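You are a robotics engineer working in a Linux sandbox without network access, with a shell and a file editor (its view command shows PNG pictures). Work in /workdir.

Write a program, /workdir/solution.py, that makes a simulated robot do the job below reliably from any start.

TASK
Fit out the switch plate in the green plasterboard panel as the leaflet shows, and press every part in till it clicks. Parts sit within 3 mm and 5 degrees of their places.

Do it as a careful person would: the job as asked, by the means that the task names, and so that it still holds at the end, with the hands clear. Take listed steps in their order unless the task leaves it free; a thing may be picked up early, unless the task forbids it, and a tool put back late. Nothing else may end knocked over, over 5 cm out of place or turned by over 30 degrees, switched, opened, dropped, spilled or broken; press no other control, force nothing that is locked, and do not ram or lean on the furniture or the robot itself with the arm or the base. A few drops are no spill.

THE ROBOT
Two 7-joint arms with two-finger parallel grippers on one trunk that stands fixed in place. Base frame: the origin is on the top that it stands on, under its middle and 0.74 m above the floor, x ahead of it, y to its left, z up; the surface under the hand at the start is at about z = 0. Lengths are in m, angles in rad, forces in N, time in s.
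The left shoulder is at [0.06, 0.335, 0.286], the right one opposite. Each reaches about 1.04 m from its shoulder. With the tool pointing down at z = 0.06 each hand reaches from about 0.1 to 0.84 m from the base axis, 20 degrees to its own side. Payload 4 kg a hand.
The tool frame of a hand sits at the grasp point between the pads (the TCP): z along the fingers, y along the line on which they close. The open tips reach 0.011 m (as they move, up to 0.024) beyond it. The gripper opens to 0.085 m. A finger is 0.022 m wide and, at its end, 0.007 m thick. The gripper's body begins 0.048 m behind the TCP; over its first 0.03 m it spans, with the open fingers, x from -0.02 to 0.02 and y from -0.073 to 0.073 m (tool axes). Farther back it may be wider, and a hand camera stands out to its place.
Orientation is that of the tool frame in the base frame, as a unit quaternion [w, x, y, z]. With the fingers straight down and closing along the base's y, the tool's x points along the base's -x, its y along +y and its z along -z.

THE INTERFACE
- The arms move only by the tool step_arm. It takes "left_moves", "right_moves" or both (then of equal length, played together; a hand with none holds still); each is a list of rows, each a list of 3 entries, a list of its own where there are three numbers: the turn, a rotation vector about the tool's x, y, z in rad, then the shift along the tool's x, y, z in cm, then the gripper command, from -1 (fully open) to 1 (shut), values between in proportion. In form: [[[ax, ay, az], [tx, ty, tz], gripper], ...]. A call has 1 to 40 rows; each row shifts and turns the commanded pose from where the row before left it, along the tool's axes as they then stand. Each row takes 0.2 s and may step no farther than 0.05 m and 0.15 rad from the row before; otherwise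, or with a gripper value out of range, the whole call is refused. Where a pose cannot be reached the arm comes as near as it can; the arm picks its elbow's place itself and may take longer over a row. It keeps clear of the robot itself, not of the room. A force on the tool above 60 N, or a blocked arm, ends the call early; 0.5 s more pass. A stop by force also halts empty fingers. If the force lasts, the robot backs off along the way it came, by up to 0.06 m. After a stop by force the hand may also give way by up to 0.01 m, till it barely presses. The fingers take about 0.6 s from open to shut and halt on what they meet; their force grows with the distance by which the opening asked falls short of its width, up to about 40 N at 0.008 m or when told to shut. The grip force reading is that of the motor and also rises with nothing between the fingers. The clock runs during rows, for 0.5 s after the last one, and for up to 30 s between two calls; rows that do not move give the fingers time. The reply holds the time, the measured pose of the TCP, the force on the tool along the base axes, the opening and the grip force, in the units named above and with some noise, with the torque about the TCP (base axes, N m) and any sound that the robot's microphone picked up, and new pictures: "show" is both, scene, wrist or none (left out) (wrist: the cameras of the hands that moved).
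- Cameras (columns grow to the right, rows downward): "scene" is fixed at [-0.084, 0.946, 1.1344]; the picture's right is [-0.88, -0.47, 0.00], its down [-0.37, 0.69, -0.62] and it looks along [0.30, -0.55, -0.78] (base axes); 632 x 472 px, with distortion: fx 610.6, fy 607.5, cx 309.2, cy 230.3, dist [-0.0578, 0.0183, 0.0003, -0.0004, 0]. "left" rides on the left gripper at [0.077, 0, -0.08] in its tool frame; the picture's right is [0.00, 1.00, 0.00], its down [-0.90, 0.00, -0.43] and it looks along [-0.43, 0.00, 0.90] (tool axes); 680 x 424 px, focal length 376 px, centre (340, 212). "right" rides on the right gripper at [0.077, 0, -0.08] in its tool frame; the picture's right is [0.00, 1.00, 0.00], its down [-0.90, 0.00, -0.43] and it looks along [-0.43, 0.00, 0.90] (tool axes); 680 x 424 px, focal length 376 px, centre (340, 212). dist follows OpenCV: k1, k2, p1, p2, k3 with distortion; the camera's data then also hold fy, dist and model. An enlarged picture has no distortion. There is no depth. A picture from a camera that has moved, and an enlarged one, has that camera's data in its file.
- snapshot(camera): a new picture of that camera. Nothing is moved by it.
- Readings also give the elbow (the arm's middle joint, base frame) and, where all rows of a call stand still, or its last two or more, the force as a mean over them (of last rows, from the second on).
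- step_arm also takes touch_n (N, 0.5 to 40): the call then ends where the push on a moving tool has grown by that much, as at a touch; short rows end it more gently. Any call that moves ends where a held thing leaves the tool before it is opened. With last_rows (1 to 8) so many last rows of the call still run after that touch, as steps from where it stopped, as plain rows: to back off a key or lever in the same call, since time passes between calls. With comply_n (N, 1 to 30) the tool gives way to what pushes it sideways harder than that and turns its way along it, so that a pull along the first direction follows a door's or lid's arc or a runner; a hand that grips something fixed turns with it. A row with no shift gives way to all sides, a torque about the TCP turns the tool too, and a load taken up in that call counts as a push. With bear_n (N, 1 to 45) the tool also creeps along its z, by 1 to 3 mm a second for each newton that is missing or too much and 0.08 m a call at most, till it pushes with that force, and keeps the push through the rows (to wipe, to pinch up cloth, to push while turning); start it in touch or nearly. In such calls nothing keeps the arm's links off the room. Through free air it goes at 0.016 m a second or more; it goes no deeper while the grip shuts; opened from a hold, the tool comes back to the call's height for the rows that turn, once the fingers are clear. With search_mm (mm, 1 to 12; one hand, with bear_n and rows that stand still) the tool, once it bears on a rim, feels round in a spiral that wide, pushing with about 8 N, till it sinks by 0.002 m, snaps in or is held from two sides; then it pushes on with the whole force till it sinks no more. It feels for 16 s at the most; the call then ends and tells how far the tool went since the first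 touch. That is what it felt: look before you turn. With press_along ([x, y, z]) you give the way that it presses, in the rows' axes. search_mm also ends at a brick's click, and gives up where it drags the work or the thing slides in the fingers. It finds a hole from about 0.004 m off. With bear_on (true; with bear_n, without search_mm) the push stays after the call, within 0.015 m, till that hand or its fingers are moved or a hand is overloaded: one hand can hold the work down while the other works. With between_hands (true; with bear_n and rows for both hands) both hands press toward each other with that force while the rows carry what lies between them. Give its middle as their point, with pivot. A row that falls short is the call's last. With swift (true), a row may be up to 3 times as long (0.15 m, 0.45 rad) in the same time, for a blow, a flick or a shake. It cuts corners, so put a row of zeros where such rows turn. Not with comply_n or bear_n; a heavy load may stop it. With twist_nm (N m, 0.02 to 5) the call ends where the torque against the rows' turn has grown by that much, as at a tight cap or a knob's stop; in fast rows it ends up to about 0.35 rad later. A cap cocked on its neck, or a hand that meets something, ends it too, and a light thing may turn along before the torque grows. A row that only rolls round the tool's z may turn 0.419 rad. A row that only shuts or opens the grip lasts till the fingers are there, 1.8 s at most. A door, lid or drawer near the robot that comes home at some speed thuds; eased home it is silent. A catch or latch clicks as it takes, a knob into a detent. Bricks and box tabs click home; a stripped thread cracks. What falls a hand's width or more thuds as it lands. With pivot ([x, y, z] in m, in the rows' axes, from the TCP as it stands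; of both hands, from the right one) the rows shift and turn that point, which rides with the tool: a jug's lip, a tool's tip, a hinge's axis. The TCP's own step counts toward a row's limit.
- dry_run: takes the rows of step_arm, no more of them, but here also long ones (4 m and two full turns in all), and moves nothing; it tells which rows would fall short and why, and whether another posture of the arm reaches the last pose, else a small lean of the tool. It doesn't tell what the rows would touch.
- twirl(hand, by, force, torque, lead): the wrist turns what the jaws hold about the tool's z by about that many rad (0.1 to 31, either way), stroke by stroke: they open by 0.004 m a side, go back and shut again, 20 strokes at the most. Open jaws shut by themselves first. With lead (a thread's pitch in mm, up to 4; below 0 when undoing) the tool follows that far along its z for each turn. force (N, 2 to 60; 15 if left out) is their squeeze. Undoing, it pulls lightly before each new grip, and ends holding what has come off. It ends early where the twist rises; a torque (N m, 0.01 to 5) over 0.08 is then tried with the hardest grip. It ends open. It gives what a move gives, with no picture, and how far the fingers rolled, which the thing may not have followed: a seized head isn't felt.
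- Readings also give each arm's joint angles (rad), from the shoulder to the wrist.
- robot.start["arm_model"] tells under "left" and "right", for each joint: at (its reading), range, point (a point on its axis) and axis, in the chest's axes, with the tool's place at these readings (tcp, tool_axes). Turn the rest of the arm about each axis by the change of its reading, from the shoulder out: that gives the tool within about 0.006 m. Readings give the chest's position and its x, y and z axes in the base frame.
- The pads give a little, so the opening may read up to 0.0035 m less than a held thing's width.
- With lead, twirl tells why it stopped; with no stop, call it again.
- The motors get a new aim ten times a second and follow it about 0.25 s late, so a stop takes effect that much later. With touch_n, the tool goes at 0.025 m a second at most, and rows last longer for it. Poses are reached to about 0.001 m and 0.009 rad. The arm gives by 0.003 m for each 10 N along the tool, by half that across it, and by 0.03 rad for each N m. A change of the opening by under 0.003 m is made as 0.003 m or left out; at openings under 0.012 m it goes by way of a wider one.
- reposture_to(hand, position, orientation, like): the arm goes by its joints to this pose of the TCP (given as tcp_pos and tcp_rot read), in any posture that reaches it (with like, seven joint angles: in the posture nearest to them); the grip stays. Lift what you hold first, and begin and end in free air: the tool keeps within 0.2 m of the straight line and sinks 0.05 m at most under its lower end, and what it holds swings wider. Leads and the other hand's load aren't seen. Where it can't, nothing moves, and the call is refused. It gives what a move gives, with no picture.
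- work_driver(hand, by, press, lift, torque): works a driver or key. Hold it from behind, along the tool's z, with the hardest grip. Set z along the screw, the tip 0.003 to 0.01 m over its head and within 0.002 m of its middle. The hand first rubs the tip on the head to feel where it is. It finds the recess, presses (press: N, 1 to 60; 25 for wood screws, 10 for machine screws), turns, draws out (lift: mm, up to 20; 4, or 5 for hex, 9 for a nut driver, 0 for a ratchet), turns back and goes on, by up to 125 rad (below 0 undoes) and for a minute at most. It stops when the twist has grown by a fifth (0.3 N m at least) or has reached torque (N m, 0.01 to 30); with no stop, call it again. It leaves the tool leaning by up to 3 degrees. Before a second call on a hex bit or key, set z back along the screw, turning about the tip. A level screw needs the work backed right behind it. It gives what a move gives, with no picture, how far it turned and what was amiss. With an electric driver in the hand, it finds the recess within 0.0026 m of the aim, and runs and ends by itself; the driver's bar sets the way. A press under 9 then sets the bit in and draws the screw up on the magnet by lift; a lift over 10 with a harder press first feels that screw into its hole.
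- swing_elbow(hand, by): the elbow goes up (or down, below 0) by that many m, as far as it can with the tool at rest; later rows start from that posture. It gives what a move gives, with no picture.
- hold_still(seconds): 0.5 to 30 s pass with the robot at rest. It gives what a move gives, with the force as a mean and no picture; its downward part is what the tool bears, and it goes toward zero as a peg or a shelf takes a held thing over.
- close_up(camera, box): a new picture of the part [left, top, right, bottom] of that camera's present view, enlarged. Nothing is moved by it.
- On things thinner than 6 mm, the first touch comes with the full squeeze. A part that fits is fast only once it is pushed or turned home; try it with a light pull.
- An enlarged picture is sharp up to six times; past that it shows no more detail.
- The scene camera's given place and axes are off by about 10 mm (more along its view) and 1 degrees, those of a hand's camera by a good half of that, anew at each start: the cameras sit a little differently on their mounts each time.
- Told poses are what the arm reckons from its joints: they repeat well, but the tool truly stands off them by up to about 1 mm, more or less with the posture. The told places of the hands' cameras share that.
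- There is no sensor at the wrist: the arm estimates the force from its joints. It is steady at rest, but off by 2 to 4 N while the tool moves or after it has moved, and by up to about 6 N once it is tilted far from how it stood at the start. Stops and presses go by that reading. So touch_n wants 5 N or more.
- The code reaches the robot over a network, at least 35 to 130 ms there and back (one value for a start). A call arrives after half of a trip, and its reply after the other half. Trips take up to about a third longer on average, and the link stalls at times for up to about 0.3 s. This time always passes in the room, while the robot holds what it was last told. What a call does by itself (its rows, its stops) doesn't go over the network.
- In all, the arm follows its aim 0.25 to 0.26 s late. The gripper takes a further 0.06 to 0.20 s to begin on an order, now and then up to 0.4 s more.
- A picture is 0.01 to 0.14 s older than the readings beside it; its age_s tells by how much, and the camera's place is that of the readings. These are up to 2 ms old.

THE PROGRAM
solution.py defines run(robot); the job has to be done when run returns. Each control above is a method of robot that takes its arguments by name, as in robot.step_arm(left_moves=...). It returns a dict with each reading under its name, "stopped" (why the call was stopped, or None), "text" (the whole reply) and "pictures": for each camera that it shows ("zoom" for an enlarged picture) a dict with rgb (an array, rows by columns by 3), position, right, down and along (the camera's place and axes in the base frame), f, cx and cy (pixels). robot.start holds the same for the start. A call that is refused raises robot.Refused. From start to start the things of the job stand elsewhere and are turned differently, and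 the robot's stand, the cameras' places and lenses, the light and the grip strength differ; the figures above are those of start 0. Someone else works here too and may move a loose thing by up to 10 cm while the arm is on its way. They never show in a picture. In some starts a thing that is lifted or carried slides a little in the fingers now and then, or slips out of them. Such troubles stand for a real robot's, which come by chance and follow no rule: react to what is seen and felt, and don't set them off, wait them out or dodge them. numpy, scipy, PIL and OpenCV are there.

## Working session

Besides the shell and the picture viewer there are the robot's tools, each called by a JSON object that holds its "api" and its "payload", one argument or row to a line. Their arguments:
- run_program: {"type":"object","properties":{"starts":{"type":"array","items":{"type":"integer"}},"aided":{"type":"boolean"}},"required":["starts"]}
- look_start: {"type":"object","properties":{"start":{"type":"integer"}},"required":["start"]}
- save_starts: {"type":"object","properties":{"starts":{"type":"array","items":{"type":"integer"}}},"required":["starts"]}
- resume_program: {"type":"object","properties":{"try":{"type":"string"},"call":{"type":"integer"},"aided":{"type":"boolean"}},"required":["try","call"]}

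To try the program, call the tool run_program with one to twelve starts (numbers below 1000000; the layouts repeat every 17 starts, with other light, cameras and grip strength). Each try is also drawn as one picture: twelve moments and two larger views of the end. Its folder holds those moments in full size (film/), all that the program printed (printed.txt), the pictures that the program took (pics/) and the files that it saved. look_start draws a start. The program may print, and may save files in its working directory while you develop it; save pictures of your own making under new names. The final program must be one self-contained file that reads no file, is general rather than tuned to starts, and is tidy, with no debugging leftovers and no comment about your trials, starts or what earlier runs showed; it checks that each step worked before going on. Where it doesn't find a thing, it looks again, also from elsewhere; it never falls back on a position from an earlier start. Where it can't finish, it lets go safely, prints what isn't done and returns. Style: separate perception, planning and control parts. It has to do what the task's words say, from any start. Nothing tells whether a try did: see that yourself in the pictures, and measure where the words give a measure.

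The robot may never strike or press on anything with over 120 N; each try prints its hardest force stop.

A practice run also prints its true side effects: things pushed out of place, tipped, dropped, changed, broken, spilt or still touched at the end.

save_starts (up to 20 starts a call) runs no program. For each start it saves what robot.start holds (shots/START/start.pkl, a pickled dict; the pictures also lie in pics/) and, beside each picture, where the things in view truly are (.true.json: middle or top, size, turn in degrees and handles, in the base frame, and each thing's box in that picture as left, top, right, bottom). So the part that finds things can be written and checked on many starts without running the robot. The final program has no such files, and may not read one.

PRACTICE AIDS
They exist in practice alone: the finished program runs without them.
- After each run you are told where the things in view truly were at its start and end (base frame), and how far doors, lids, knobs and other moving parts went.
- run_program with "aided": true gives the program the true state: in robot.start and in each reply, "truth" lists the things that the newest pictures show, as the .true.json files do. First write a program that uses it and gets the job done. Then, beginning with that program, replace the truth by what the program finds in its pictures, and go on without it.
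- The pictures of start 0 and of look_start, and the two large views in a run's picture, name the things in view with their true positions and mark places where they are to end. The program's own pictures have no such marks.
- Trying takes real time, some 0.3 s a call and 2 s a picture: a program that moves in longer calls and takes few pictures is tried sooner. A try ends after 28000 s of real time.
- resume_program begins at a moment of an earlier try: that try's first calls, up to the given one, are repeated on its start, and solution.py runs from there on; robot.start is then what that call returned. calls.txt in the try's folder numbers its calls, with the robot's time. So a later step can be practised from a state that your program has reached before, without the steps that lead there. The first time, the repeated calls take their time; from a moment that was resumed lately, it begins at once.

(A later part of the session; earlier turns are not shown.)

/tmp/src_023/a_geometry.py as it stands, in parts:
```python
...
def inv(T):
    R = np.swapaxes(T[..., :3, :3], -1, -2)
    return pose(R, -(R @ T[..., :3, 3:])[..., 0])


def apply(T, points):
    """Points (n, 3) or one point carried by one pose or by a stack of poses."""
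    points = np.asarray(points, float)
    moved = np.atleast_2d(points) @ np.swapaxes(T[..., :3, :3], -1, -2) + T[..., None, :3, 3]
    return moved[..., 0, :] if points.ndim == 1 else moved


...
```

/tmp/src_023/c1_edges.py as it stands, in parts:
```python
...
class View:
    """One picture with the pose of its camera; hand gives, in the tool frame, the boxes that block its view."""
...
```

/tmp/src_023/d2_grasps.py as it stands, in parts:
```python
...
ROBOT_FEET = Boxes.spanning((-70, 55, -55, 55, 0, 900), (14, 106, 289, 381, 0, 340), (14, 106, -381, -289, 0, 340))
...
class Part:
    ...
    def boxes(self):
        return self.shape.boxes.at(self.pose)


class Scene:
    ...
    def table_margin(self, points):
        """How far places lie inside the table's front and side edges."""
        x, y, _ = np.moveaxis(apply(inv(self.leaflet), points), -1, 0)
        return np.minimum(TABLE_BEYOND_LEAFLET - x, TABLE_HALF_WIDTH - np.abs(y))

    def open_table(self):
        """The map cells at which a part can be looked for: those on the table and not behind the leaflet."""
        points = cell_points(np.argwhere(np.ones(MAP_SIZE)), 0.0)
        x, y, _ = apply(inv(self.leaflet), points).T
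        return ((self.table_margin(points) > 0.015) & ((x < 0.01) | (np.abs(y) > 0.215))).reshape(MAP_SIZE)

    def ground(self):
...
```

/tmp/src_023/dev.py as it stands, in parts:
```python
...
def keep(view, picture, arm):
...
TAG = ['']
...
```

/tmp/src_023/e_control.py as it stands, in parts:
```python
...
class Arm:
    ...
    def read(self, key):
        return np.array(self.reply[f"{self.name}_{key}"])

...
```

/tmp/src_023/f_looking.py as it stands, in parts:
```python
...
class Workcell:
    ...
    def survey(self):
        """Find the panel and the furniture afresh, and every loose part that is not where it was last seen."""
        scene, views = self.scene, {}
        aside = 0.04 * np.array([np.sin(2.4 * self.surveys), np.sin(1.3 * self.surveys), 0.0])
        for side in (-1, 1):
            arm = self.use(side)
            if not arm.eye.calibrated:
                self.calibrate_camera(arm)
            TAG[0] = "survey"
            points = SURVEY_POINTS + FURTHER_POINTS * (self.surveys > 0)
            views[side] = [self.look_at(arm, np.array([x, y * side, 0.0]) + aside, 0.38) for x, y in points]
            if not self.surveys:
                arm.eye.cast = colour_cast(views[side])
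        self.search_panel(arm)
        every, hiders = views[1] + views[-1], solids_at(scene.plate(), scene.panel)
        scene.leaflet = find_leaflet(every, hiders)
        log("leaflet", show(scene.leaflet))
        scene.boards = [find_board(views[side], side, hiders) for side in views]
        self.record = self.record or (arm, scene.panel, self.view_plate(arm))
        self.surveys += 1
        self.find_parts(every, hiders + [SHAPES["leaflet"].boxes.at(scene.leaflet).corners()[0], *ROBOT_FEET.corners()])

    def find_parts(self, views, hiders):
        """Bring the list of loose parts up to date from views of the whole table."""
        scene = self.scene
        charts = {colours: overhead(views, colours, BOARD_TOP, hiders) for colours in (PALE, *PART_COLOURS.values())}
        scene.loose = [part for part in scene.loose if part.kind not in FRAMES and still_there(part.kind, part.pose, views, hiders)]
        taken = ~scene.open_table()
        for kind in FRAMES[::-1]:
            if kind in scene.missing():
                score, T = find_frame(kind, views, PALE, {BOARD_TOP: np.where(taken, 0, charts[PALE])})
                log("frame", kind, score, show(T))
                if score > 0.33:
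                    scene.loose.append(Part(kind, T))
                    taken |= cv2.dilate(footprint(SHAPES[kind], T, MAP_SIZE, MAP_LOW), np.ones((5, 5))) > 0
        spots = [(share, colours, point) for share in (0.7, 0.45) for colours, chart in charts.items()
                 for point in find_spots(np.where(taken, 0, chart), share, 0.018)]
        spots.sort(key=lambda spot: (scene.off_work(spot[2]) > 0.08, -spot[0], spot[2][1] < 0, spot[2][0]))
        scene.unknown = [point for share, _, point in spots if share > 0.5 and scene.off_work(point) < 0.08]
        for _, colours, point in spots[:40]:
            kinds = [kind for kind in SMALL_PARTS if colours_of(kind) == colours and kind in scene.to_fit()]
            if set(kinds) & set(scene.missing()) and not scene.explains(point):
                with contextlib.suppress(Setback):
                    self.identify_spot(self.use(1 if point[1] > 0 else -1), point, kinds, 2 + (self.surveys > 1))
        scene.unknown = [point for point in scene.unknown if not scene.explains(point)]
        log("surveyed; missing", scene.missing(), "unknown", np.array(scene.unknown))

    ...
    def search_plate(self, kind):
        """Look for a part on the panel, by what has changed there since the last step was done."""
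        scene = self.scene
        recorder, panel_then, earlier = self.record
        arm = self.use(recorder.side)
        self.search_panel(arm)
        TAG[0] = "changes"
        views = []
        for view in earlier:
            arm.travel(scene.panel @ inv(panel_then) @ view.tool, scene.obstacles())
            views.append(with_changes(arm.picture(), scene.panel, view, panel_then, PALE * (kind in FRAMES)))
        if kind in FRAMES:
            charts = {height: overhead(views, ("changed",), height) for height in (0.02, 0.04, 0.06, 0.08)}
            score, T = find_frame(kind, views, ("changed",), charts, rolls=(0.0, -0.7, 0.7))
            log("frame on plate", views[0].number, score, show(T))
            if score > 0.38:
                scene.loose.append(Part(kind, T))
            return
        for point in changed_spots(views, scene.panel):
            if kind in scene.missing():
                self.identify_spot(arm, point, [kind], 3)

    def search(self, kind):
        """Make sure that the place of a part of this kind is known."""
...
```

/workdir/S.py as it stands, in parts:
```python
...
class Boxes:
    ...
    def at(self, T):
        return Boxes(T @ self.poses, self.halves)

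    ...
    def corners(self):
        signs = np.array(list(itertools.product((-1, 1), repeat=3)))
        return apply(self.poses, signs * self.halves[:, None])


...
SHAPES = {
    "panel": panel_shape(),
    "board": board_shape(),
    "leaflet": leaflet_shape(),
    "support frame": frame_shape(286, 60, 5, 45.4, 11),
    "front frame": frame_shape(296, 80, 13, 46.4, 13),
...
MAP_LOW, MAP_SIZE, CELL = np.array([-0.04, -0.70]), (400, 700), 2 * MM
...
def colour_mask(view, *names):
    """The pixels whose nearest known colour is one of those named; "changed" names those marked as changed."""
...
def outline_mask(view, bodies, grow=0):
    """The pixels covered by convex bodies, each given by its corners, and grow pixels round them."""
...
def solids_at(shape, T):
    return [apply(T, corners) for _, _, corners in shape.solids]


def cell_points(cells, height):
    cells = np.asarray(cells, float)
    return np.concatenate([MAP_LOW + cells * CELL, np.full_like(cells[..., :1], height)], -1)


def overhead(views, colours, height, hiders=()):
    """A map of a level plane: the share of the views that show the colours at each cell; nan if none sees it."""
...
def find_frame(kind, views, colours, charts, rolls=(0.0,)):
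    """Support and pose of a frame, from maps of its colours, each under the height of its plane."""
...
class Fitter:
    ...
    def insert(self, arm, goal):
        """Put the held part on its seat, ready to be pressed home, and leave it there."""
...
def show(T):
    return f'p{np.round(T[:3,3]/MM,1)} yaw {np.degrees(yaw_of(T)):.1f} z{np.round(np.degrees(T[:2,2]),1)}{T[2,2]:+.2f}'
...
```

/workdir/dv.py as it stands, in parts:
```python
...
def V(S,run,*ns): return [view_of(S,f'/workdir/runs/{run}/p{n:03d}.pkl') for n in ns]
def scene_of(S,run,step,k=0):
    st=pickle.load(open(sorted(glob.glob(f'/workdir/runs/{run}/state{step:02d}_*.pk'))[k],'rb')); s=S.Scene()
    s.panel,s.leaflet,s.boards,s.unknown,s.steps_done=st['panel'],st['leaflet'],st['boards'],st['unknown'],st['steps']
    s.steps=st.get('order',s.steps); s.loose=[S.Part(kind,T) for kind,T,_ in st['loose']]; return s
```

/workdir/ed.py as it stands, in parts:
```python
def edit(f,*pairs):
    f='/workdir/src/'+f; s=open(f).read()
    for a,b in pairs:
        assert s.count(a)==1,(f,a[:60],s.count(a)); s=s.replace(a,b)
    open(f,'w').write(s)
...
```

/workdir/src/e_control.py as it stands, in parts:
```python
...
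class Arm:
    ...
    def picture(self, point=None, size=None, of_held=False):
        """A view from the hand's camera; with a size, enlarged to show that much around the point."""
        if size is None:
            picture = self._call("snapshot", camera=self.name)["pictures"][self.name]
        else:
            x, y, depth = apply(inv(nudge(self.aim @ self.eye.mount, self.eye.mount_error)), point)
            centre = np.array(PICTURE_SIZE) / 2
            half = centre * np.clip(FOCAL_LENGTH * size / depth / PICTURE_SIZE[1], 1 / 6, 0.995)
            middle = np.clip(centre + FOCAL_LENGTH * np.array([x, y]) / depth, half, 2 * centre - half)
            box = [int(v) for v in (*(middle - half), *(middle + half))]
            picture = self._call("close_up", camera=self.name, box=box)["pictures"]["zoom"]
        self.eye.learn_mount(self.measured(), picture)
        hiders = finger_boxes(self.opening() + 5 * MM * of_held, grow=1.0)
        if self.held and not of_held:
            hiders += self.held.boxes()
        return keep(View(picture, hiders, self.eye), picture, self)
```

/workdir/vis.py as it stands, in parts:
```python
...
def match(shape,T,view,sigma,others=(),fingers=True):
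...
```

```bash
cd /workdir && cat src/a_geometry.py src/c1_edges.py
```

```text
"""Fit out the switch plate in the plasterboard panel, in the order of the leaflet.

The file has five parts: geometry, the shapes of the parts, perception, planning and control.
Poses are 4 x 4 matrices in the base frame; lengths are in m unless a table says mm.
"""
import collections
import contextlib
import copy
import functools
import itertools
import re

import cv2
import numpy as np
from scipy.optimize import least_squares, linear_sum_assignment
from scipy.sparse import csr_matrix
from scipy.spatial.transform import Rotation

# ======================================================================================
# Geometry
# ======================================================================================

MM = 1e-3
UP = np.array([0.0, 0.0, 1.0])


def unit(v):
    return v / np.maximum(np.linalg.norm(v, axis=-1, keepdims=True), 1e-12)


def dot(a, b):
    return (a * b).sum(-1)


def wrap(angle):
    return (angle + np.pi) % (2 * np.pi) - np.pi


def rot(vector):
    return Rotation.from_rotvec(vector).as_matrix()


def rotvec(matrix):
    return Rotation.from_matrix(matrix).as_rotvec()


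def pose(R=np.eye(3), p=(0.0, 0.0, 0.0)):
    R, p = np.asarray(R), np.asarray(p)
    T = np.zeros(np.broadcast_shapes(R.shape[:-2], p.shape[:-1]) + (4, 4))
    T[..., :3, :3], T[..., :3, 3], T[..., 3, 3] = R, p, 1.0
    return T


def shift(x=0.0, y=0.0, z=0.0):
    return pose(p=np.stack(np.broadcast_arrays(x, y, z), -1))


def turn(axis, angle):
    angle = np.asarray(angle, float)
    vectors = angle.reshape(-1, 1) * np.eye(3)["xyz".index(axis)]
    return pose(rot(vectors).reshape(angle.shape + (3, 3)))


def inv(T):
    R = np.swapaxes(T[..., :3, :3], -1, -2)
    return pose(R, -(R @ T[..., :3, 3:])[..., 0])


def apply(T, points):
    """Points (n, 3) or one point carried by one pose or by a stack of poses."""
    points = np.asarray(points, float)
    moved = np.atleast_2d(points) @ np.swapaxes(T[..., :3, :3], -1, -2) + T[..., None, :3, 3]
    return moved[..., 0, :] if points.ndim == 1 else moved


def nudge(T, step):
    """The pose after a small turn and shift (six numbers) in its own axes."""
    return T @ pose(rot(step[:3]), step[3:6])


def step_to(A, B):
    """The turn and shift (six numbers) that nudge one pose onto another."""
    T = inv(A) @ B
    return np.r_[rotvec(T[:3, :3]), T[:3, 3]]


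def raised(T, height):
    return shift(z=height) @ T


def yaw_of(T):
    return np.arctan2(T[..., 1, 0], T[..., 0, 0])


def tilt_of(T):
    return np.arccos(np.clip(T[..., 2, 2], -1, 1))


def apart(A, B):
    """Distance and angle between two poses."""
    cosine = ((A[..., :3, :3] * B[..., :3, :3]).sum((-1, -2)) - 1) / 2
    return np.linalg.norm(A[..., :3, 3] - B[..., :3, 3], axis=-1), np.arccos(np.clip(cosine, -1, 1))


def grid(*axes):
    """Every combination of the values, as one flat array for each axis."""
    return [a.ravel() for a in np.meshgrid(*axes, indexing="ij")]


FINGERS_DOWN = turn("x", np.pi)


# ======================================================================================
# Perception: fitting the edges of a shape to pictures
# ======================================================================================

PICTURE_SIZE, FOCAL_LENGTH = (680, 424), 375.7
COARSE = (2.0, 2.0, 1.5, 1.0, 1.0)          # search widths of successive fitting rounds, mm
FINE = (1.0, 0.7, 0.5, 0.4, 0.3, 0.3)
FREE = (1.0, 1.0, 1.0, 0.05, 0.05, 0.05)    # how far a fit may turn and shift from its guess
ON_TABLE = (1e-4, 1e-4, 1.0, 0.05, 0.05, 1e-5)
NEAR_TABLE = (0.03, 0.03, 0.1, 0.05, 0.05, 0.05)


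def told_pose(picture):
    axes = np.c_[picture["right"], picture["down"], picture["along"]]
    return pose(rot(rotvec(axes)), picture["position"])


class Eye:
    """What has been learnt about one hand camera: its mount as the robot tells it, the error of that, its colour cast."""

    def __init__(self):
        self.mount, self.pictures = CAMERA_MOUNT, 0
        self.mount_error = np.zeros(6)
        self.cast = np.zeros(2)
        self.calibrated = False

    def learn_mount(self, tool, picture):
        self.pictures += 1
        self.mount = nudge(self.mount, step_to(tool @ self.mount, told_pose(picture)) / self.pictures)


class View:
    """One picture with the pose of its camera; hand gives, in the tool frame, the boxes that block its view."""

    def __init__(self, picture, hand, eye):
        self.image = cv2.GaussianBlur(picture["rgb"].astype(np.float32), (0, 0), 0.7)
        self.told = told_pose(picture)
        self.tool = self.told @ inv(eye.mount)
        self.focal, self.centre = picture["f"], np.array([picture["cx"], picture["cy"]]) - 0.5
        self.eye, self.labels, self.changed, self.outline_only = eye, None, None, False
        self.fingers = hand.at(self.tool)
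        self.update()

    def update(self):
        self.camera = nudge(self.told, self.eye.mount_error)
        self.origin, self._to_camera = self.camera[:3, 3], inv(self.camera)

    def depth(self, points):
        return apply(self._to_camera, points)[..., 2]

    def project(self, points):
        local = apply(self._to_camera, points)
        return local[..., :2] / np.maximum(local[..., 2:], 1e-3) * self.focal + self.centre

    def shows(self, pixels, border=4):
        return ((pixels >= border) & (pixels < np.array(self.image.shape[1::-1]) - border)).all(-1)


def first_hit(normals, offsets, points, eye):
    """Whether the line from each point to the eye passes through a convex solid."""
    slope = (eye - points) @ normals.swapaxes(-1, -2)
    slope = np.where(np.abs(slope) < 1e-12, 1e-12, slope)
    crossing = (offsets - points @ normals.swapaxes(-1, -2)) / slope
    enters = np.maximum(np.where(slope < 0, crossing, -np.inf).max(-1), 0)
    return enters < np.minimum(np.where(slope > 0, crossing, np.inf).min(-1), 1)


def behind(boxes, points, eye):
    """Which of the points the boxes hide from the eye."""
    back = inv(boxes.poses)
    faces = np.vstack([np.eye(3), -np.eye(3)])
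    offsets = np.tile(boxes.halves, 2)[:, None]
    return first_hit(faces, offsets, apply(back, points), apply(back, eye)[:, None]).any(0)


class Matches:
    """The visible edge points of a shape at a pose, each paired with the nearest edge in a picture."""

    def __init__(self, shape, T, view, width, hiders=Boxes()):
        self.view = view
        self._select(shape, T, hiders + view.fingers)
        self.count = len(self.index)
        self.weight = self.offset = np.zeros(self.count)
        if self.count:
            self._search(T, shape.tangents[self.index], width * MM)

    def _select(self, shape, T, hiders):
        eye = apply(inv(T), self.view.origin)
        sight = unit(eye - shape.points)
        front1, front2 = dot(shape.face1, sight) > 0, dot(shape.face2, sight) > 0
        outline = front1 != front2
        ridge = unit(shape.face1 + shape.face2)
        outward = unit(np.cross(shape.tangents, sight))
        outward *= np.sign(dot(outward, ridge) + 1e-9)[:, None]
        rounding = np.where(outline[:, None], outward, ridge) - shape.face1 - shape.face2
        points = shape.points + shape.fillets[:, None] * rounding
        index = np.flatnonzero((front1 | front2) & (outline | ~(shape.limbs | self.view.outline_only)))
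        index = index[self.view.shows(self.view.project(apply(T, points[index])))]
        radius, top = shape.well
        exits = shape.points + sight * (top - shape.points[:, 2:]) / np.maximum(sight[:, 2:], 1e-3)
        in_well = np.maximum(np.hypot(*exits.T[:2]), np.hypot(*shape.points.T[:2])) < radius
        for normals, offsets, _ in shape.solids:
            index = index[in_well[index] | ~first_hit(normals, offsets, shape.points[index] + 0.2 * MM * ridge[index], eye)]
        index = index[~behind(hiders, apply(T, points[index] + 0.3 * MM * ridge[index]), self.view.origin)]
        self.index, self.points, self.tags = index, points[index], shape.tags[index]

    def _search(self, T, tangents, width):
        view, world = self.view, apply(T, self.points)
        self.pixels = view.project(world)
        along = unit(view.project(world + 1e-4 * tangents @ T[:3, :3].T) - self.pixels)
        self.normals = np.c_[-along[:, 1], along[:, 0]]
        self.scale = view.depth(world) / view.focal
        self.sigma = np.maximum(width / self.scale, 0.8)
        reach = min(int(np.ceil(3 * np.median(self.sigma))) + 2, 120)
        line = self.pixels[:, None] + np.arange(-reach, reach + 1)[:, None] * self.normals[:, None]
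        a, b, c = (cv2.remap(view.image, (line + k * along[:, None]).astype(np.float32), None, cv2.INTER_LINEAR,
                             borderMode=cv2.BORDER_REPLICATE) for k in (-1.5, 0, 1.5))
        profile = (a + b + c) / 3
        across = np.linalg.norm(profile[:, 2:] - profile[:, :-2], axis=2) / 2
        askew = np.linalg.norm(a - c, axis=2)[:, 2:-2] / 3
        before, here, after = across[:, :-2], across[:, 1:-1], across[:, 2:]
        peak = (here > before) & (here >= after)
        offsets = np.arange(2 - reach, reach - 1) + peak * 0.5 * (before - after) / np.minimum(before - 2 * here + after, -1e-6)
        weights = peak * here ** 2 / (here ** 2 + 25 + askew ** 2) * np.exp(-0.5 * (offsets / self.sigma[:, None]) ** 2)
        best = (np.arange(self.count), weights.argmax(1))
        self.offset, self.weight = offsets[best], weights[best]

    def pull(self):
        """How each offset, in units of its sigma, changes as its point moves in the camera's axes."""
        lever = -dot(self.normals, (self.pixels - self.view.centre) / self.view.focal)
        return np.c_[self.normals, lever] / (self.scale * self.sigma)[:, None]

    def pose_slopes(self, T):
        pull = self.pull() @ self.view.camera[:3, :3].T @ T[:3, :3]
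        return np.c_[np.cross(self.points, pull), pull]

    def camera_slopes(self, T):
        pull = self.pull()
        return -np.c_[np.cross(apply(inv(self.view.camera) @ T, self.points), pull), pull]


def fit(shape, guess, views, widths, slack=FREE, hiders=Boxes()):
    """The pose near the guess at which the shape's edges lie on those of the pictures."""
    T, stiffness = guess, 1 / np.square(slack)
    for width in widths:
        normal, right = np.diag(stiffness), -stiffness * step_to(guess, T)
        for view in views:
            matches = Matches(shape, T, view, width, hiders)
            if matches.count:
                slopes = matches.pose_slopes(T)
                weighted = slopes.T * matches.weight / 4
                normal += weighted @ slopes
                right += weighted @ (matches.offset / matches.sigma)
        T = nudge(T, np.linalg.solve(normal, right))
    return T


def edge_support(shape, T, views, hiders=Boxes(), width=0.5):
    """The share, 0 to 1, of the shape's visible edges that the pictures bear out."""
    weights = np.concatenate([Matches(shape, T, view, width, hiders).weight for view in views])
    return weights.sum() / (len(weights) + 3)


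def evidence(shape, T, views, hiders=Boxes()):
    """The length, in mm, of the picture edges that a pose explains, less a share of the edges it lacks."""
    total = 0.0
    for view in views:
        matches = Matches(shape, T, view, 0.4, hiders)
        if matches.count:
            spots = (matches.pixels + matches.offset[:, None] * matches.normals) * np.median(matches.scale) / MM
            between = spots[:, None] - spots
            across = dot(between, matches.normals[:, None]) ** 2
            crowding = np.exp(-across / 0.1 - (dot(between, between) - across) / (2 * shape.spacing ** 2)).sum(1)
            worth = np.where(matches.tags == MARK, 3 * (matches.weight - 0.4), matches.weight - 0.25)
            total += (worth * 2.5 * shape.spacing / np.maximum(crowding, 2.5)).sum()
    return total / len(views)


def calibrate(eye, views, panels):
    """Find the error of a camera's mount from views of the panel, given a rough panel pose in each."""
    shape = SHAPES["panel"]
    seen = [inv(view.camera) @ T for view, T in zip(views, panels)]
    start = shift(*panels[0][:2, 3], PANEL_TOP) @ turn("z", yaw_of(panels[0]))

    def panel_at(x):
        return start @ shift(x[6], x[7], 0) @ turn("z", x[8])

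    x = np.zeros(9)
    for width in (1.5, 1.0, 0.7, 0.7):
        weights = []
        for k, view in enumerate(views):
            T = fit(shape, view.camera @ seen[k], [view], (width,))
            seen[k] = inv(view.camera) @ T
            matches = Matches(shape, T, view, width)
            slopes = matches.camera_slopes(T)
            spread = np.linalg.inv((slopes.T * matches.weight) @ slopes + np.eye(6))
            weights.append(np.linalg.cholesky(np.linalg.inv(4 * spread + np.diag([0.0015] * 3 + [0.0004] * 3) ** 2)).T)

        def misfit(x):
            rows = [weight @ step_to(nudge(view.told, x[:6]), panel_at(x) @ inv(local))
                    for view, local, weight in zip(views, seen, weights)]
            return np.concatenate(rows + [x[:6] / 0.02])

        x = least_squares(misfit, x, loss="soft_l1", f_scale=2.0, x_scale=1e-3).x
        eye.mount_error = x[:6]
        for view in views:
            view.update()
    return panel_at(x), np.linalg.norm(misfit(x)[:-6].reshape(-1, 6), axis=1)
```

```bash
cd /workdir && grep -n "frame on plate" runs/02[123]_*/log.txt | cut -c1-170; grep -n "leaflet\|^calibrated" runs/023_start143/log.txt runs/023_start135/log.txt | cut -c1-260; grep -n "leaflet" src/b_shapes.py
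```

```text
runs/021_start113/log.txt:29:frame on plate 58 0.6832 p[300.8  77.3  71.3] yaw 27.2 z[ 0.2 -0.7]+1.00
runs/023_start135/log.txt:341:frame on plate 329 0.6231 p[ 305.2 -174.8   19.3] yaw 177.4 z[-0.7  4.8]+1.00
runs/023_start136/log.txt:26:frame on plate 57 0.1641 p[ 12.   40.2 102.6] yaw 81.3 z[-37.    1.8]+0.76
runs/023_start143/log.txt:267:frame on plate 222 0.9445 p[576.6  17.2  16.2] yaw 88.6 z[2.9 1.6]+1.00
runs/023_start143/log.txt:271:frame on plate 228 0.8927 p[579.5  -4.   15.8] yaw 89.8 z[-5.7  0.2]+1.00
runs/023_start143/log.txt:274:frame on plate 232 0.8588 p[572.   -6.3  25.8] yaw 90.9 z[-6.9 -1.2]+0.99
runs/023_start143/log.txt:2:calibrated right [-0.0013, 0.0022, -0.0004, -0.0091, -0.0028, 0.0012] [0.4, 0.4, 0.5, 0.3, 0.7, 0.6] p[262.5  63.8  60. ] yaw -21.1 z[0. 0.]+1.00
runs/023_start143/log.txt:3:calibrated left [-0.0071, 0.0017, -0.0105, 0.0067, -0.0007, -0.0044] [0.3, 0.5, 0.2, 0.3, 0.5] p[262.   64.1  60. ] yaw -21.4 z[0. 0.]+1.00
runs/023_start143/log.txt:4:leaflet p[540.  52.   0.] yaw 0.0 z[0. 0.]+1.00
runs/023_start143/log.txt:241:leaflet p[538.  50.   0.] yaw 0.0 z[0. 0.]+1.00
runs/023_start143/log.txt:278:leaflet p[538.  50.   0.] yaw 0.0 z[0. 0.]+1.00
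runs/023_start135/log.txt:2:calibrated right [0.0101, -0.004, -0.0016, -0.0048, -0.0047, 0.0041] [0.5, 0.6, 0.6, 0.8, 0.9] p[244.9 -21.7  60. ] yaw -3.7 z[0. 0.]+1.00
runs/023_start135/log.txt:4:calibrated left [0.0002, -0.004, -0.0034, 0.0024, 0.0085, -0.0035] [0.5, 0.4, 0.3, 0.3, 0.2] p[244.6 -21.2  60. ] yaw -3.9 z[0. 0.]+1.00
runs/023_start135/log.txt:5:leaflet p[540.  -2.   0.] yaw 0.0 z[0. 0.]+1.00
runs/023_start135/log.txt:43:leaflet p[538.  -2.   0.] yaw 0.0 z[0. 0.]+1.00
runs/023_start135/log.txt:84:leaflet p[538.  -2.   0.] yaw 0.0 z[0. 0.]+1.00
runs/023_start135/log.txt:131:leaflet p[538.   0.   0.] yaw 0.0 z[0. 0.]+1.00
runs/023_start135/log.txt:198:leaflet p[538.   0.   0.] yaw 0.0 z[0. 0.]+1.00
runs/023_start135/log.txt:263:leaflet p[538.  -2.   0.] yaw 0.0 z[0. 0.]+1.00
158:def leaflet_shape():
159:    """The strip behind the leaflet's foot, which lies along y; its boxes hold the leaning sheet and its stand."""
210:    "leaflet": leaflet_shape(),
229:# The leaflet's steps: each part with its seat, along the panel and above the panel's top.
```

```bash
cd /workdir && export OMP_NUM_THREADS=1 OPENBLAS_NUM_THREADS=1 && python3 - <<'E'
from ed import *
edit('f_looking.py',
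("""            if score > 0.38:
                scene.loose.append(Part(kind, T))
            return
""","""            if score > 0.38 and apply(inv(scene.leaflet), T[:3, 3])[0] < -0.04:
                scene.loose.append(Part(kind, T))
            return
"""))
E
sed -n 150,175p src/b_shapes.py; sed -n 225,282p src/b_shapes.py; grep -n "HALF\|PANEL_" src/b_shapes.py | head
```

```text
    shape.rim(rectangle(330, 170), 0, fillet=0.3)
    return shape.rim(rectangle(119.6, 11.7, 0, -70), 0, wall=0, tag=MARK).finished()


def board_shape():
    return Shape(6).solid(rectangle(320, 240), -9, 0).rim(rectangle(320, 240), 0, fillet=0.5).finished()


def leaflet_shape():
    """The strip behind the leaflet's foot, which lies along y; its boxes hold the leaning sheet and its stand."""
    shape = Shape(6).solid(rectangle(60, 420, 30), 0, 1).rim(rectangle(60, 420, 30), 0).finished()
    shape.boxes = Boxes.spanning((-2, 120, -214, 214, 0, 290), (70, 400, -250, 250, 0, 330)).at(turn("y", 0.35))
    return shape


def frame_shape(length, width, thickness, window, depth):
    """A plate with four windows; z = 0 is its top."""
    shape = Shape(3)
    outline, rail = rectangle(length, width), (width - window) / 2
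    shape.rim(outline, 0, 1, 1, 0.3).rim(outline, -thickness, -1, 1, 0.3)
    for sign in (-1, 1):
        shape.solid(rectangle(length, rail, 0, sign * (width - rail) / 2), -thickness, 0)
    limits = [-length / 2] + [x + sign * window / 2 for x in WINDOWS for sign in (-1, 1)] + [length / 2]
    for x0, x1 in zip(limits[::2], limits[1::2]):
        shape.solid(rectangle(x1 - x0, window, (x0 + x1) / 2), -thickness, 0)
    for x in WINDOWS:

FRAMES = ("support frame", "front frame")
SMALL_PARTS = tuple(SHAPES)[5:]

# The leaflet's steps: each part with its seat, along the panel and above the panel's top.
STEPS = [(kind, (x * MM, 0.0, z * MM)) for kind, x, z in (
    ("support frame", 0, 5),
    ("socket", WINDOWS[0], 0.3), ("switch", WINDOWS[1] - HALF_WINDOW, 0.3), ("switch", WINDOWS[1] + HALF_WINDOW, 0.3),
    ("aerial module", WINDOWS[2] - HALF_WINDOW, 0.3), ("data module", WINDOWS[2] + HALF_WINDOW, 0.3),
    ("dimmer", WINDOWS[3], 0.3),
    ("rocker", WINDOWS[1] + HALF_WINDOW, 7.0), ("rocker", WINDOWS[1] - HALF_WINDOW, 7.0),
    ("round-hole cover", WINDOWS[2] - HALF_WINDOW, 7.3), ("square-hole cover", WINDOWS[2] + HALF_WINDOW, 7.3),
    ("dimmer cover", WINDOWS[3], 7.3),
    ("front frame", 0, 13),
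    ("dust stopper", WINDOWS[0], 1.3), ("knob", WINDOWS[3], 17.6))]
NARROW_MODULES = ("switch", "aerial module", "data module")      # they stand proud in the frame till pressed
SUNK_MODULES = (*NARROW_MODULES, "dimmer")                       # too deep in the frame to be held there
PANEL_BLOCKS = Boxes.spanning((-165, 165, -85, -28.3, -60, 0), (-165, 165, 28.3, 85, -60, 0), (-165, -133.3, -29, 29, -60, 0),
                              (133.3, 165, -29, 29, -60, 0), (-134, 134, -29, 29, -60, -35))      # the panel round its box


@functools.cache
def plate_shape(steps):
    """The panel with the parts of these steps on it."""
    shape = Shape(3).add(SHAPES["panel"], np.zeros(3)).rim(rectangle(266.5, 56.5), 0, wall=-1)
    for kind, seat in steps:
        shape.add(SHAPES[kind], np.array(seat))
    return shape.finished()


# The gripper: how far the finger tips reach beyond the TCP at each opening.
OPENINGS = np.array([0, 8.8, 17.2, 25.2, 34.4, 42.4, 51.2, 59.2, 68.4, 76.4, 85.2]) * MM
TIP_REACH = np.array([23.8, 24.3, 24.2, 23.9, 23.2, 22.3, 20.8, 19.1, 16.8, 14.2, 10.8]) * MM
FULL_OPENING = OPENINGS[-1]
FINGER_WIDTH = 22 * MM
_LOOK = unit(np.array([-0.43, 0.0, 0.9028]))
CAMERA_MOUNT = pose(np.c_[[0, 1, 0], [-_LOOK[2], 0, _LOOK[0]], _LOOK], [0.077, 0, -0.08])
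HAND_BODY = Boxes.spanning((-20, 20, -73, 73, -78, -45), (-40, 40, -45, 45, -145, -75),
                           (-48, 48, -48, 48, -360, -145), (20, 105, -40, 40, -130, -68))


def tip_reach(opening):
    return float(np.interp(opening, OPENINGS, TIP_REACH))


def finger_boxes(inner, outer=None, grow=0.0):
    """The room, in the tool frame, that the fingers sweep between two openings."""
    outer = inner if outer is None else outer
    a, b, tip = inner / 2 / MM - grow, outer / 2 / MM + grow, tip_reach(inner) / MM + grow
    spans = []
    for sign in (-1, 1):
        for half, thick, z0, z1 in ((11, 7.5, -40, 0), (11, 15.5, -42, -7), (14, 35, -65, -36)):
            spans.append((-half - grow, half + grow, sign * a, sign * (b + thick), tip + z0, tip + z1))
    return Boxes.spanning(*spans)


def hand_boxes(inner, outer=None):
    return finger_boxes(inner, outer) + HAND_BODY
142:PANEL_TOP = 60 * MM
143:BOARD_TOP, BOARD_HALF = 9 * MM, np.array([160, 120]) * MM
145:HALF_WINDOW = 11.3
232:    ("socket", WINDOWS[0], 0.3), ("switch", WINDOWS[1] - HALF_WINDOW, 0.3), ("switch", WINDOWS[1] + HALF_WINDOW, 0.3),
233:    ("aerial module", WINDOWS[2] - HALF_WINDOW, 0.3), ("data module", WINDOWS[2] + HALF_WINDOW, 0.3),
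235:    ("rocker", WINDOWS[1] + HALF_WINDOW, 7.0), ("rocker", WINDOWS[1] - HALF_WINDOW, 7.0),
236:    ("round-hole cover", WINDOWS[2] - HALF_WINDOW, 7.3), ("square-hole cover", WINDOWS[2] + HALF_WINDOW, 7.3),
242:PANEL_BLOCKS = Boxes.spanning((-165, 165, -85, -28.3, -60, 0), (-165, 165, 28.3, 85, -60, 0), (-165, -133.3, -29, 29, -60, 0),
```

```bash
cd /workdir && export OMP_NUM_THREADS=1 OPENBLAS_NUM_THREADS=1 && python3 - <<'E'
from ed import *
edit('f_looking.py',
("""apply(inv(scene.leaflet), T[:3, 3])[0] < -0.04:""","""scene.in_the_open(T[:3, 3]):"""),
("""            charts = {height: overhead(views, ("changed",), height) for height in (0.02, 0.04, 0.06, 0.08)}
""","""            charts = {height: overhead(views, ("changed",), height, [scene.leaflet_corners()]) for height in (0.02, 0.04, 0.06, 0.08)}
"""),
("""hiders + [SHAPES["leaflet"].boxes.at(scene.leaflet).corners()[0], *ROBOT_FEET.corners()])""","""hiders + [scene.leaflet_corners(), *ROBOT_FEET.corners()])"""),
("""        taken = ~scene.open_table()
""","""        taken = ~scene.in_the_open(cell_points(np.argwhere(np.ones(MAP_SIZE)), 0.0)).reshape(MAP_SIZE)
"""))
edit('d2_grasps.py',
('''    def open_table(self):
        """The map cells at which a part can be looked for: those on the table and not behind the leaflet."""
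        points = cell_points(np.argwhere(np.ones(MAP_SIZE)), 0.0)
        x, y, _ = apply(inv(self.leaflet), points).T
        return ((self.table_margin(points) > 0.015) & ((x < 0.01) | (np.abs(y) > 0.215))).reshape(MAP_SIZE)
''','''    def in_the_open(self, points):
        """Whether a part can lie at these places: on the table and not behind the leaflet's foot."""
        x, y, _ = apply(inv(self.leaflet), points).T
        return (self.table_margin(points) > 0.015) & ((x < 0.01) | (np.abs(y) > 0.215))

    def leaflet_corners(self):
        return SHAPES["leaflet"].boxes.at(self.leaflet).corners()[0]
'''))
E
python3 build.py S.py dev && cat > /tmp/t30.py <<'E'
import sys; sys.path.insert(0,'/workdir')
import S, glob, pickle, numpy as np
from dv import *
for run,step,ns in (('023_start143',12,(222,223)),('023_start135',12,(329,330)),('021_start113',0,(58,59))):
    s=scene_of(S,run,step) if glob.glob(f'runs/{run}/state{step:02d}_*') else scene_of(S,run,1)
    vs=V(S,run,*ns)
    for v in vs:
        on=S.outline_mask(v,S.solids_at(S.SHAPES['panel'],s.panel),2)
        v.changed=S.colour_mask(v,*S.PALE)&~on&~S.outline_mask(v,v.fingers.corners(),2) if step else (S.colour_mask(v,'grey')&~S.outline_mask(v,v.fingers.corners(),2))
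    kind='front frame' if step else 'support frame'
    for hid in ([],[s.leaflet_corners()]):
        charts={h:S.overhead(vs,('changed',),h,hid) for h in (0.02,0.04,0.06,0.08)}
        sc,T=S.find_frame(kind,vs,('changed',),charts,rolls=(0,-0.7,0.7))
        print(run,len(hid),round(sc,2),S.show(T),s.in_the_open(T[:3,3]))
E
python3 /tmp/t30.py; rm -f o[0-9]*.jpg
```

```text
023_start143 0 0.94 p[577.   17.7  15.8] yaw 88.7 z[3.  1.5]+1.00 False
023_start143 1 0.18 p[-22.   21.2  95.8] yaw 164.1 z[1.4 1.2]+1.00 True
023_start135 0 0.62 p[ 305.2 -174.8   19.3] yaw 177.4 z[-0.7  4.8]+1.00 True
023_start135 1 0.62 p[ 305.2 -174.8   19.3] yaw 177.4 z[-0.7  4.8]+1.00 True
021_start113 0 0.68 p[300.8  77.3  71.3] yaw 27.2 z[ 0.2 -0.7]+1.00 True
021_start113 1 0.68 p[300.8  77.3  71.3] yaw 27.2 z[ 0.2 -0.7]+1.00 True
```

```bash
cd /workdir && cat > build.py <<'E'
import sys,glob,os,re
# build.py OUT [dev] [extra files...]
out=sys.argv[1]; rest=sys.argv[2:]
parts=sorted(f for f in glob.glob('/workdir/src/*.py') if not f.endswith('dev.py'))
text=''.join(open(f).read() for f in parts)
if 'dev' in rest:
    text+=open('/workdir/src/dev.py').read(); rest.remove('dev')
else:
    drop=re.compile(r'^\s*(log\(|TAG\[0\] =|if .*: (import traceback; )?log\(|change = T @)')
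    text=''.join(l for l in text.splitlines(True) if not drop.match(l))
    text=text.replace('keep(View(picture, hiders, self.eye), picture, self)','View(picture, hiders, self.eye)')
    assert not re.search(r'(?<![.\w])(log|show|keep)\(.*\)\s*$|TAG|\.number',re.sub(r'#.*','',text),re.M), re.findall(r'.*(?<![.\w])(?:log|show|keep)\(.*',text)
for f in rest: text+='\n'+open(f).read()
open(out,'w').write(text)
E
python3 build.py F.py && wc F.py && python3 lint.py F.py; awk '{n=length($0); if(n>120)a++; if(n>125)b++; if(n>130)c++; if(n>140)d++} END{print a,b,c,d}' F.py; sed -n 1,150p src/b_shapes.py
```

```text
  2136  12639 106744 F.py
unused local .0 in genexpr
unused local .0 in genexpr
unused local .0 in genexpr
unused local shape in edge_support
unused local T in edge_support
unused local hiders in edge_support
unused local width in edge_support
unused local .0 in genexpr
unused local .0 in genexpr
unused local T in solids_at
unused local colours in find_frame
unused local rolls in find_frame
unused local outlines in find_frame
unused local height in find_spots
unused local axes in find_spots
unused local .0 in genexpr
unused local chart in changed_spots
unused local .0 in genexpr
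unused local .0 in genexpr
unused local .0 in genexpr
unused local .0 in genexpr
unused local roll in straight_ways
unused local .0 in genexpr
unused local .0 in genexpr
unused local .0 in genexpr
unused local x in room_beside_seat
unused local z in room_beside_seat
unused local kind in parts
unused local .0 in genexpr
unused local .0 in genexpr
unused local .0 in genexpr
unused local .0 in genexpr
unused local .0 in genexpr
unused local .0 in genexpr
unused local .0 in genexpr
unused local .0 in genexpr
unused local .0 in genexpr
unused local .0 in genexpr
unused local failures in plan_next_move
unused local .0 in genexpr
unused local .0 in genexpr
unused local active_side in plan_press
unused local active_pose in plan_press
unused local grip in _rows
unused local .0 in genexpr
unused local aside in survey
unused local hiders in find_parts
unused local colours in find_parts
unused local .0 in genexpr
unused globals ['run']
unused methods/attrs []
unknown attrs ['PLAY', 'STEP', 'DIRECTIONS', 'HALF']
long lines 4
45 26 12 4


# ======================================================================================
# Shapes (all sizes here in mm)
# ======================================================================================

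OUTLINE, MARK = 0, 1    # kinds of edge: MARK edges tell look-alike parts and poses apart


def rectangle(width, length, x=0.0, y=0.0):
    return np.array([[-width, -length], [width, -length], [width, length], [-width, length]]) / 2 + [x, y]


def circle(diameter, x=0.0, y=0.0, corners=24):
    angles = np.arange(corners) * 2 * np.pi / corners
    return np.c_[np.cos(angles), np.sin(angles)] * diameter / 2 * (1 + 3.2 / corners ** 2) + [x, y]


class Boxes:
    """A set of oriented boxes: poses (n, 4, 4) and half sizes (n, 3), in m."""

    def __init__(self, poses=np.zeros((0, 4, 4)), halves=np.zeros((0, 3))):
        self.poses, self.halves = poses, halves

    @classmethod
    def spanning(cls, *spans):
        """Boxes given as (x0, x1, y0, y1, z0, z1) in mm."""
        spans = np.array(spans, float).reshape(-1, 3, 2) * MM
        return cls(pose(p=spans.mean(2)), np.abs(spans[..., 1] - spans[..., 0]) / 2)

    def at(self, T):
        return Boxes(T @ self.poses, self.halves)

    def __add__(self, other):
        return Boxes(np.concatenate([self.poses, other.poses]), np.concatenate([self.halves, other.halves]))

    def corners(self):
        signs = np.array(list(itertools.product((-1, 1), repeat=3)))
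        return apply(self.poses, signs * self.halves[:, None])


def box_gaps(A, half_a, B, half_b):
    """Gap between pairs of boxes by separating axes; below 0 where they overlap."""
    axes_a, axes_b = np.swapaxes(A[:, :3, :3], 1, 2), np.swapaxes(B[:, :3, :3], 1, 2)
    crossed = np.cross(axes_a[:, :, None], axes_b[:, None]).reshape(-1, 9, 3)
    crossed = np.where(np.linalg.norm(crossed, axis=2, keepdims=True) < 1e-4, axes_a[:, :1], unit(crossed))
    axes = np.concatenate([axes_a, axes_b, crossed], 1)
    between = np.abs(axes @ (A - B)[:, :3, 3:])
    extent = np.abs(axes @ A[:, :3, :3]) @ half_a[..., None] + np.abs(axes @ B[:, :3, :3]) @ half_b[..., None]
    return (between - extent)[..., 0].max(1)


def clearance(body, poses, obstacles, enough=0.03):
    """The least gap between a set of boxes, put at each of the poses, and the obstacles."""
    result = np.full(len(poses), enough)
    if not len(poses) or not len(obstacles.poses):
        return result
    placed = poses[:, None] @ body.poses
    local = apply(inv(obstacles.poses), placed[..., :3, 3].reshape(-1, 3))
    outside = np.linalg.norm(np.maximum(np.abs(local) - obstacles.halves[:, None], 0), axis=2)
    near = outside.reshape(-1, *placed.shape[:2]) < np.linalg.norm(body.halves, axis=1) + enough
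    other, case, own = np.nonzero(near)
    for k in range(0, len(case), 4000):
        o, c, w = other[k:k + 4000], case[k:k + 4000], own[k:k + 4000]
        np.minimum.at(result, c, box_gaps(placed[c, w], body.halves[w], obstacles.poses[o], obstacles.halves[o]))
    return result


class Shape:
    """A rigid thing: convex solids that hide, boxes that collide, and points along its edges."""

    def __init__(self, spacing=1.5):
        self.spacing = spacing
        self.solids, self.boxes = [], Boxes()
        self.well = (0.0, 0.0)      # radius and top of a round recess that can be looked into
        self._samples = []

    def solid(self, outline, z0, z1):
        along = unit(np.roll(outline, -1, 0) - outline)
        sides = np.c_[along[:, 1], -along[:, 0], np.zeros(len(along))]
        offsets = np.r_[dot(sides[:, :2], outline), z1, -z0]
        corners = np.vstack([np.c_[outline, np.full(len(outline), z)] for z in (z0, z1)])
        self.solids.append((np.vstack([sides, UP, -UP]), offsets * MM, corners * MM))
        low, high = outline.min(0), outline.max(0)
        self.boxes += Boxes.spanning(low[0], high[0], low[1], high[1], z0, z1)
        return self

    def edge(self, a, b, face1, face2, fillet=0.0, trim=0.8, limb=False, tag=OUTLINE):
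        """A straight edge between two faces; a limb edge shows only where it is on the outline."""
        length = np.linalg.norm(b - a)
        trim = min(trim, length / 2)
        count = max(1, int((length - 2 * trim) / self.spacing))
        along = (b - a) / length
        for k in range(count):
            point = a + along * (trim + (length - 2 * trim) * (k + 0.5) / count)
            self._samples.append(np.r_[point * MM, along, face1, face2, fillet * MM, limb, tag])

    def rim(self, outline, z, facing=1, wall=1, fillet=0.0, tag=OUTLINE):
        """A level ring of edges. wall: 1 round a solid, -1 round a hole, 0 for a printed line."""
        top = UP * facing
        for a, b in zip(outline, np.roll(outline, -1, 0)):
            along = unit(b - a)
            side = np.array([along[1], -along[0], 0.0]) * wall if wall else top
            self.edge(np.r_[a, z], np.r_[b, z], top, side, fillet, 0.8 * (len(outline) == 4), tag=tag)
        return self

    def prism(self, outline, z0, z1, fillet=0.4, tag=OUTLINE):
        self.solid(outline, z0, z1).rim(outline, z1, 1, 1, fillet, tag).rim(outline, z0, -1, 1, fillet, tag)
        sides, curved = self.solids[-1][0][:-2], len(outline) > 4
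        for k, corner in enumerate(outline):
            self.edge(np.r_[corner, z0], np.r_[corner, z1], sides[k - 1], sides[k],
                      0.0 if curved else fillet, limb=curved, tag=tag)
        return self

    def end_marks(self, outline, y):
        """A line printed on both end faces; the outline is given in x and z."""
        for sign in (-1, 1):
            face = np.array([0.0, sign, 0.0])
            for a, b in zip(outline, np.roll(outline, -1, 0)):
                self.edge(np.array([a[0], sign * y, a[1]]), np.array([b[0], sign * y, b[1]]),
                          face, face, trim=0.0, tag=MARK)
        return self

    def add(self, other, offset):
        """Take in the solids and edges of another shape, shifted by an offset in m."""
        self.solids += [(normals, offsets + normals @ offset, corners + offset) for normals, offsets, corners in other.solids]
        self.boxes += other.boxes.at(shift(*offset))
        self._samples += [np.r_[sample[:3] + offset, sample[3:]] for sample in other._samples]
        return self

    def finished(self):
        table = np.array(self._samples)
        self.points, self.tangents, self.face1, self.face2 = (table[:, k:k + 3] for k in (0, 3, 6, 9))
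        self.fillets, self.limbs, self.tags = table[:, 12], table[:, 13] > 0, table[:, 14]
        self.corners = np.vstack([corners for _, _, corners in self.solids])
        self.middle = (self.corners.min(0) + self.corners.max(0)) / 2
        self.radius = np.linalg.norm(self.corners - self.middle, axis=1).max()
        self.round = all(len(offsets) > 6 for _, offsets, _ in self.solids)
        return self


PANEL_TOP = 60 * MM
BOARD_TOP, BOARD_HALF = 9 * MM, np.array([160, 120]) * MM
WINDOWS = (-106.5, -35.5, 35.5, 106.5)      # along the panel, which has its red stripe at -y
HALF_WINDOW = 11.3


def panel_shape():
    shape = Shape(4).solid(rectangle(330, 170), -60, 0)
    shape.rim(rectangle(330, 170), 0, fillet=0.3)
```

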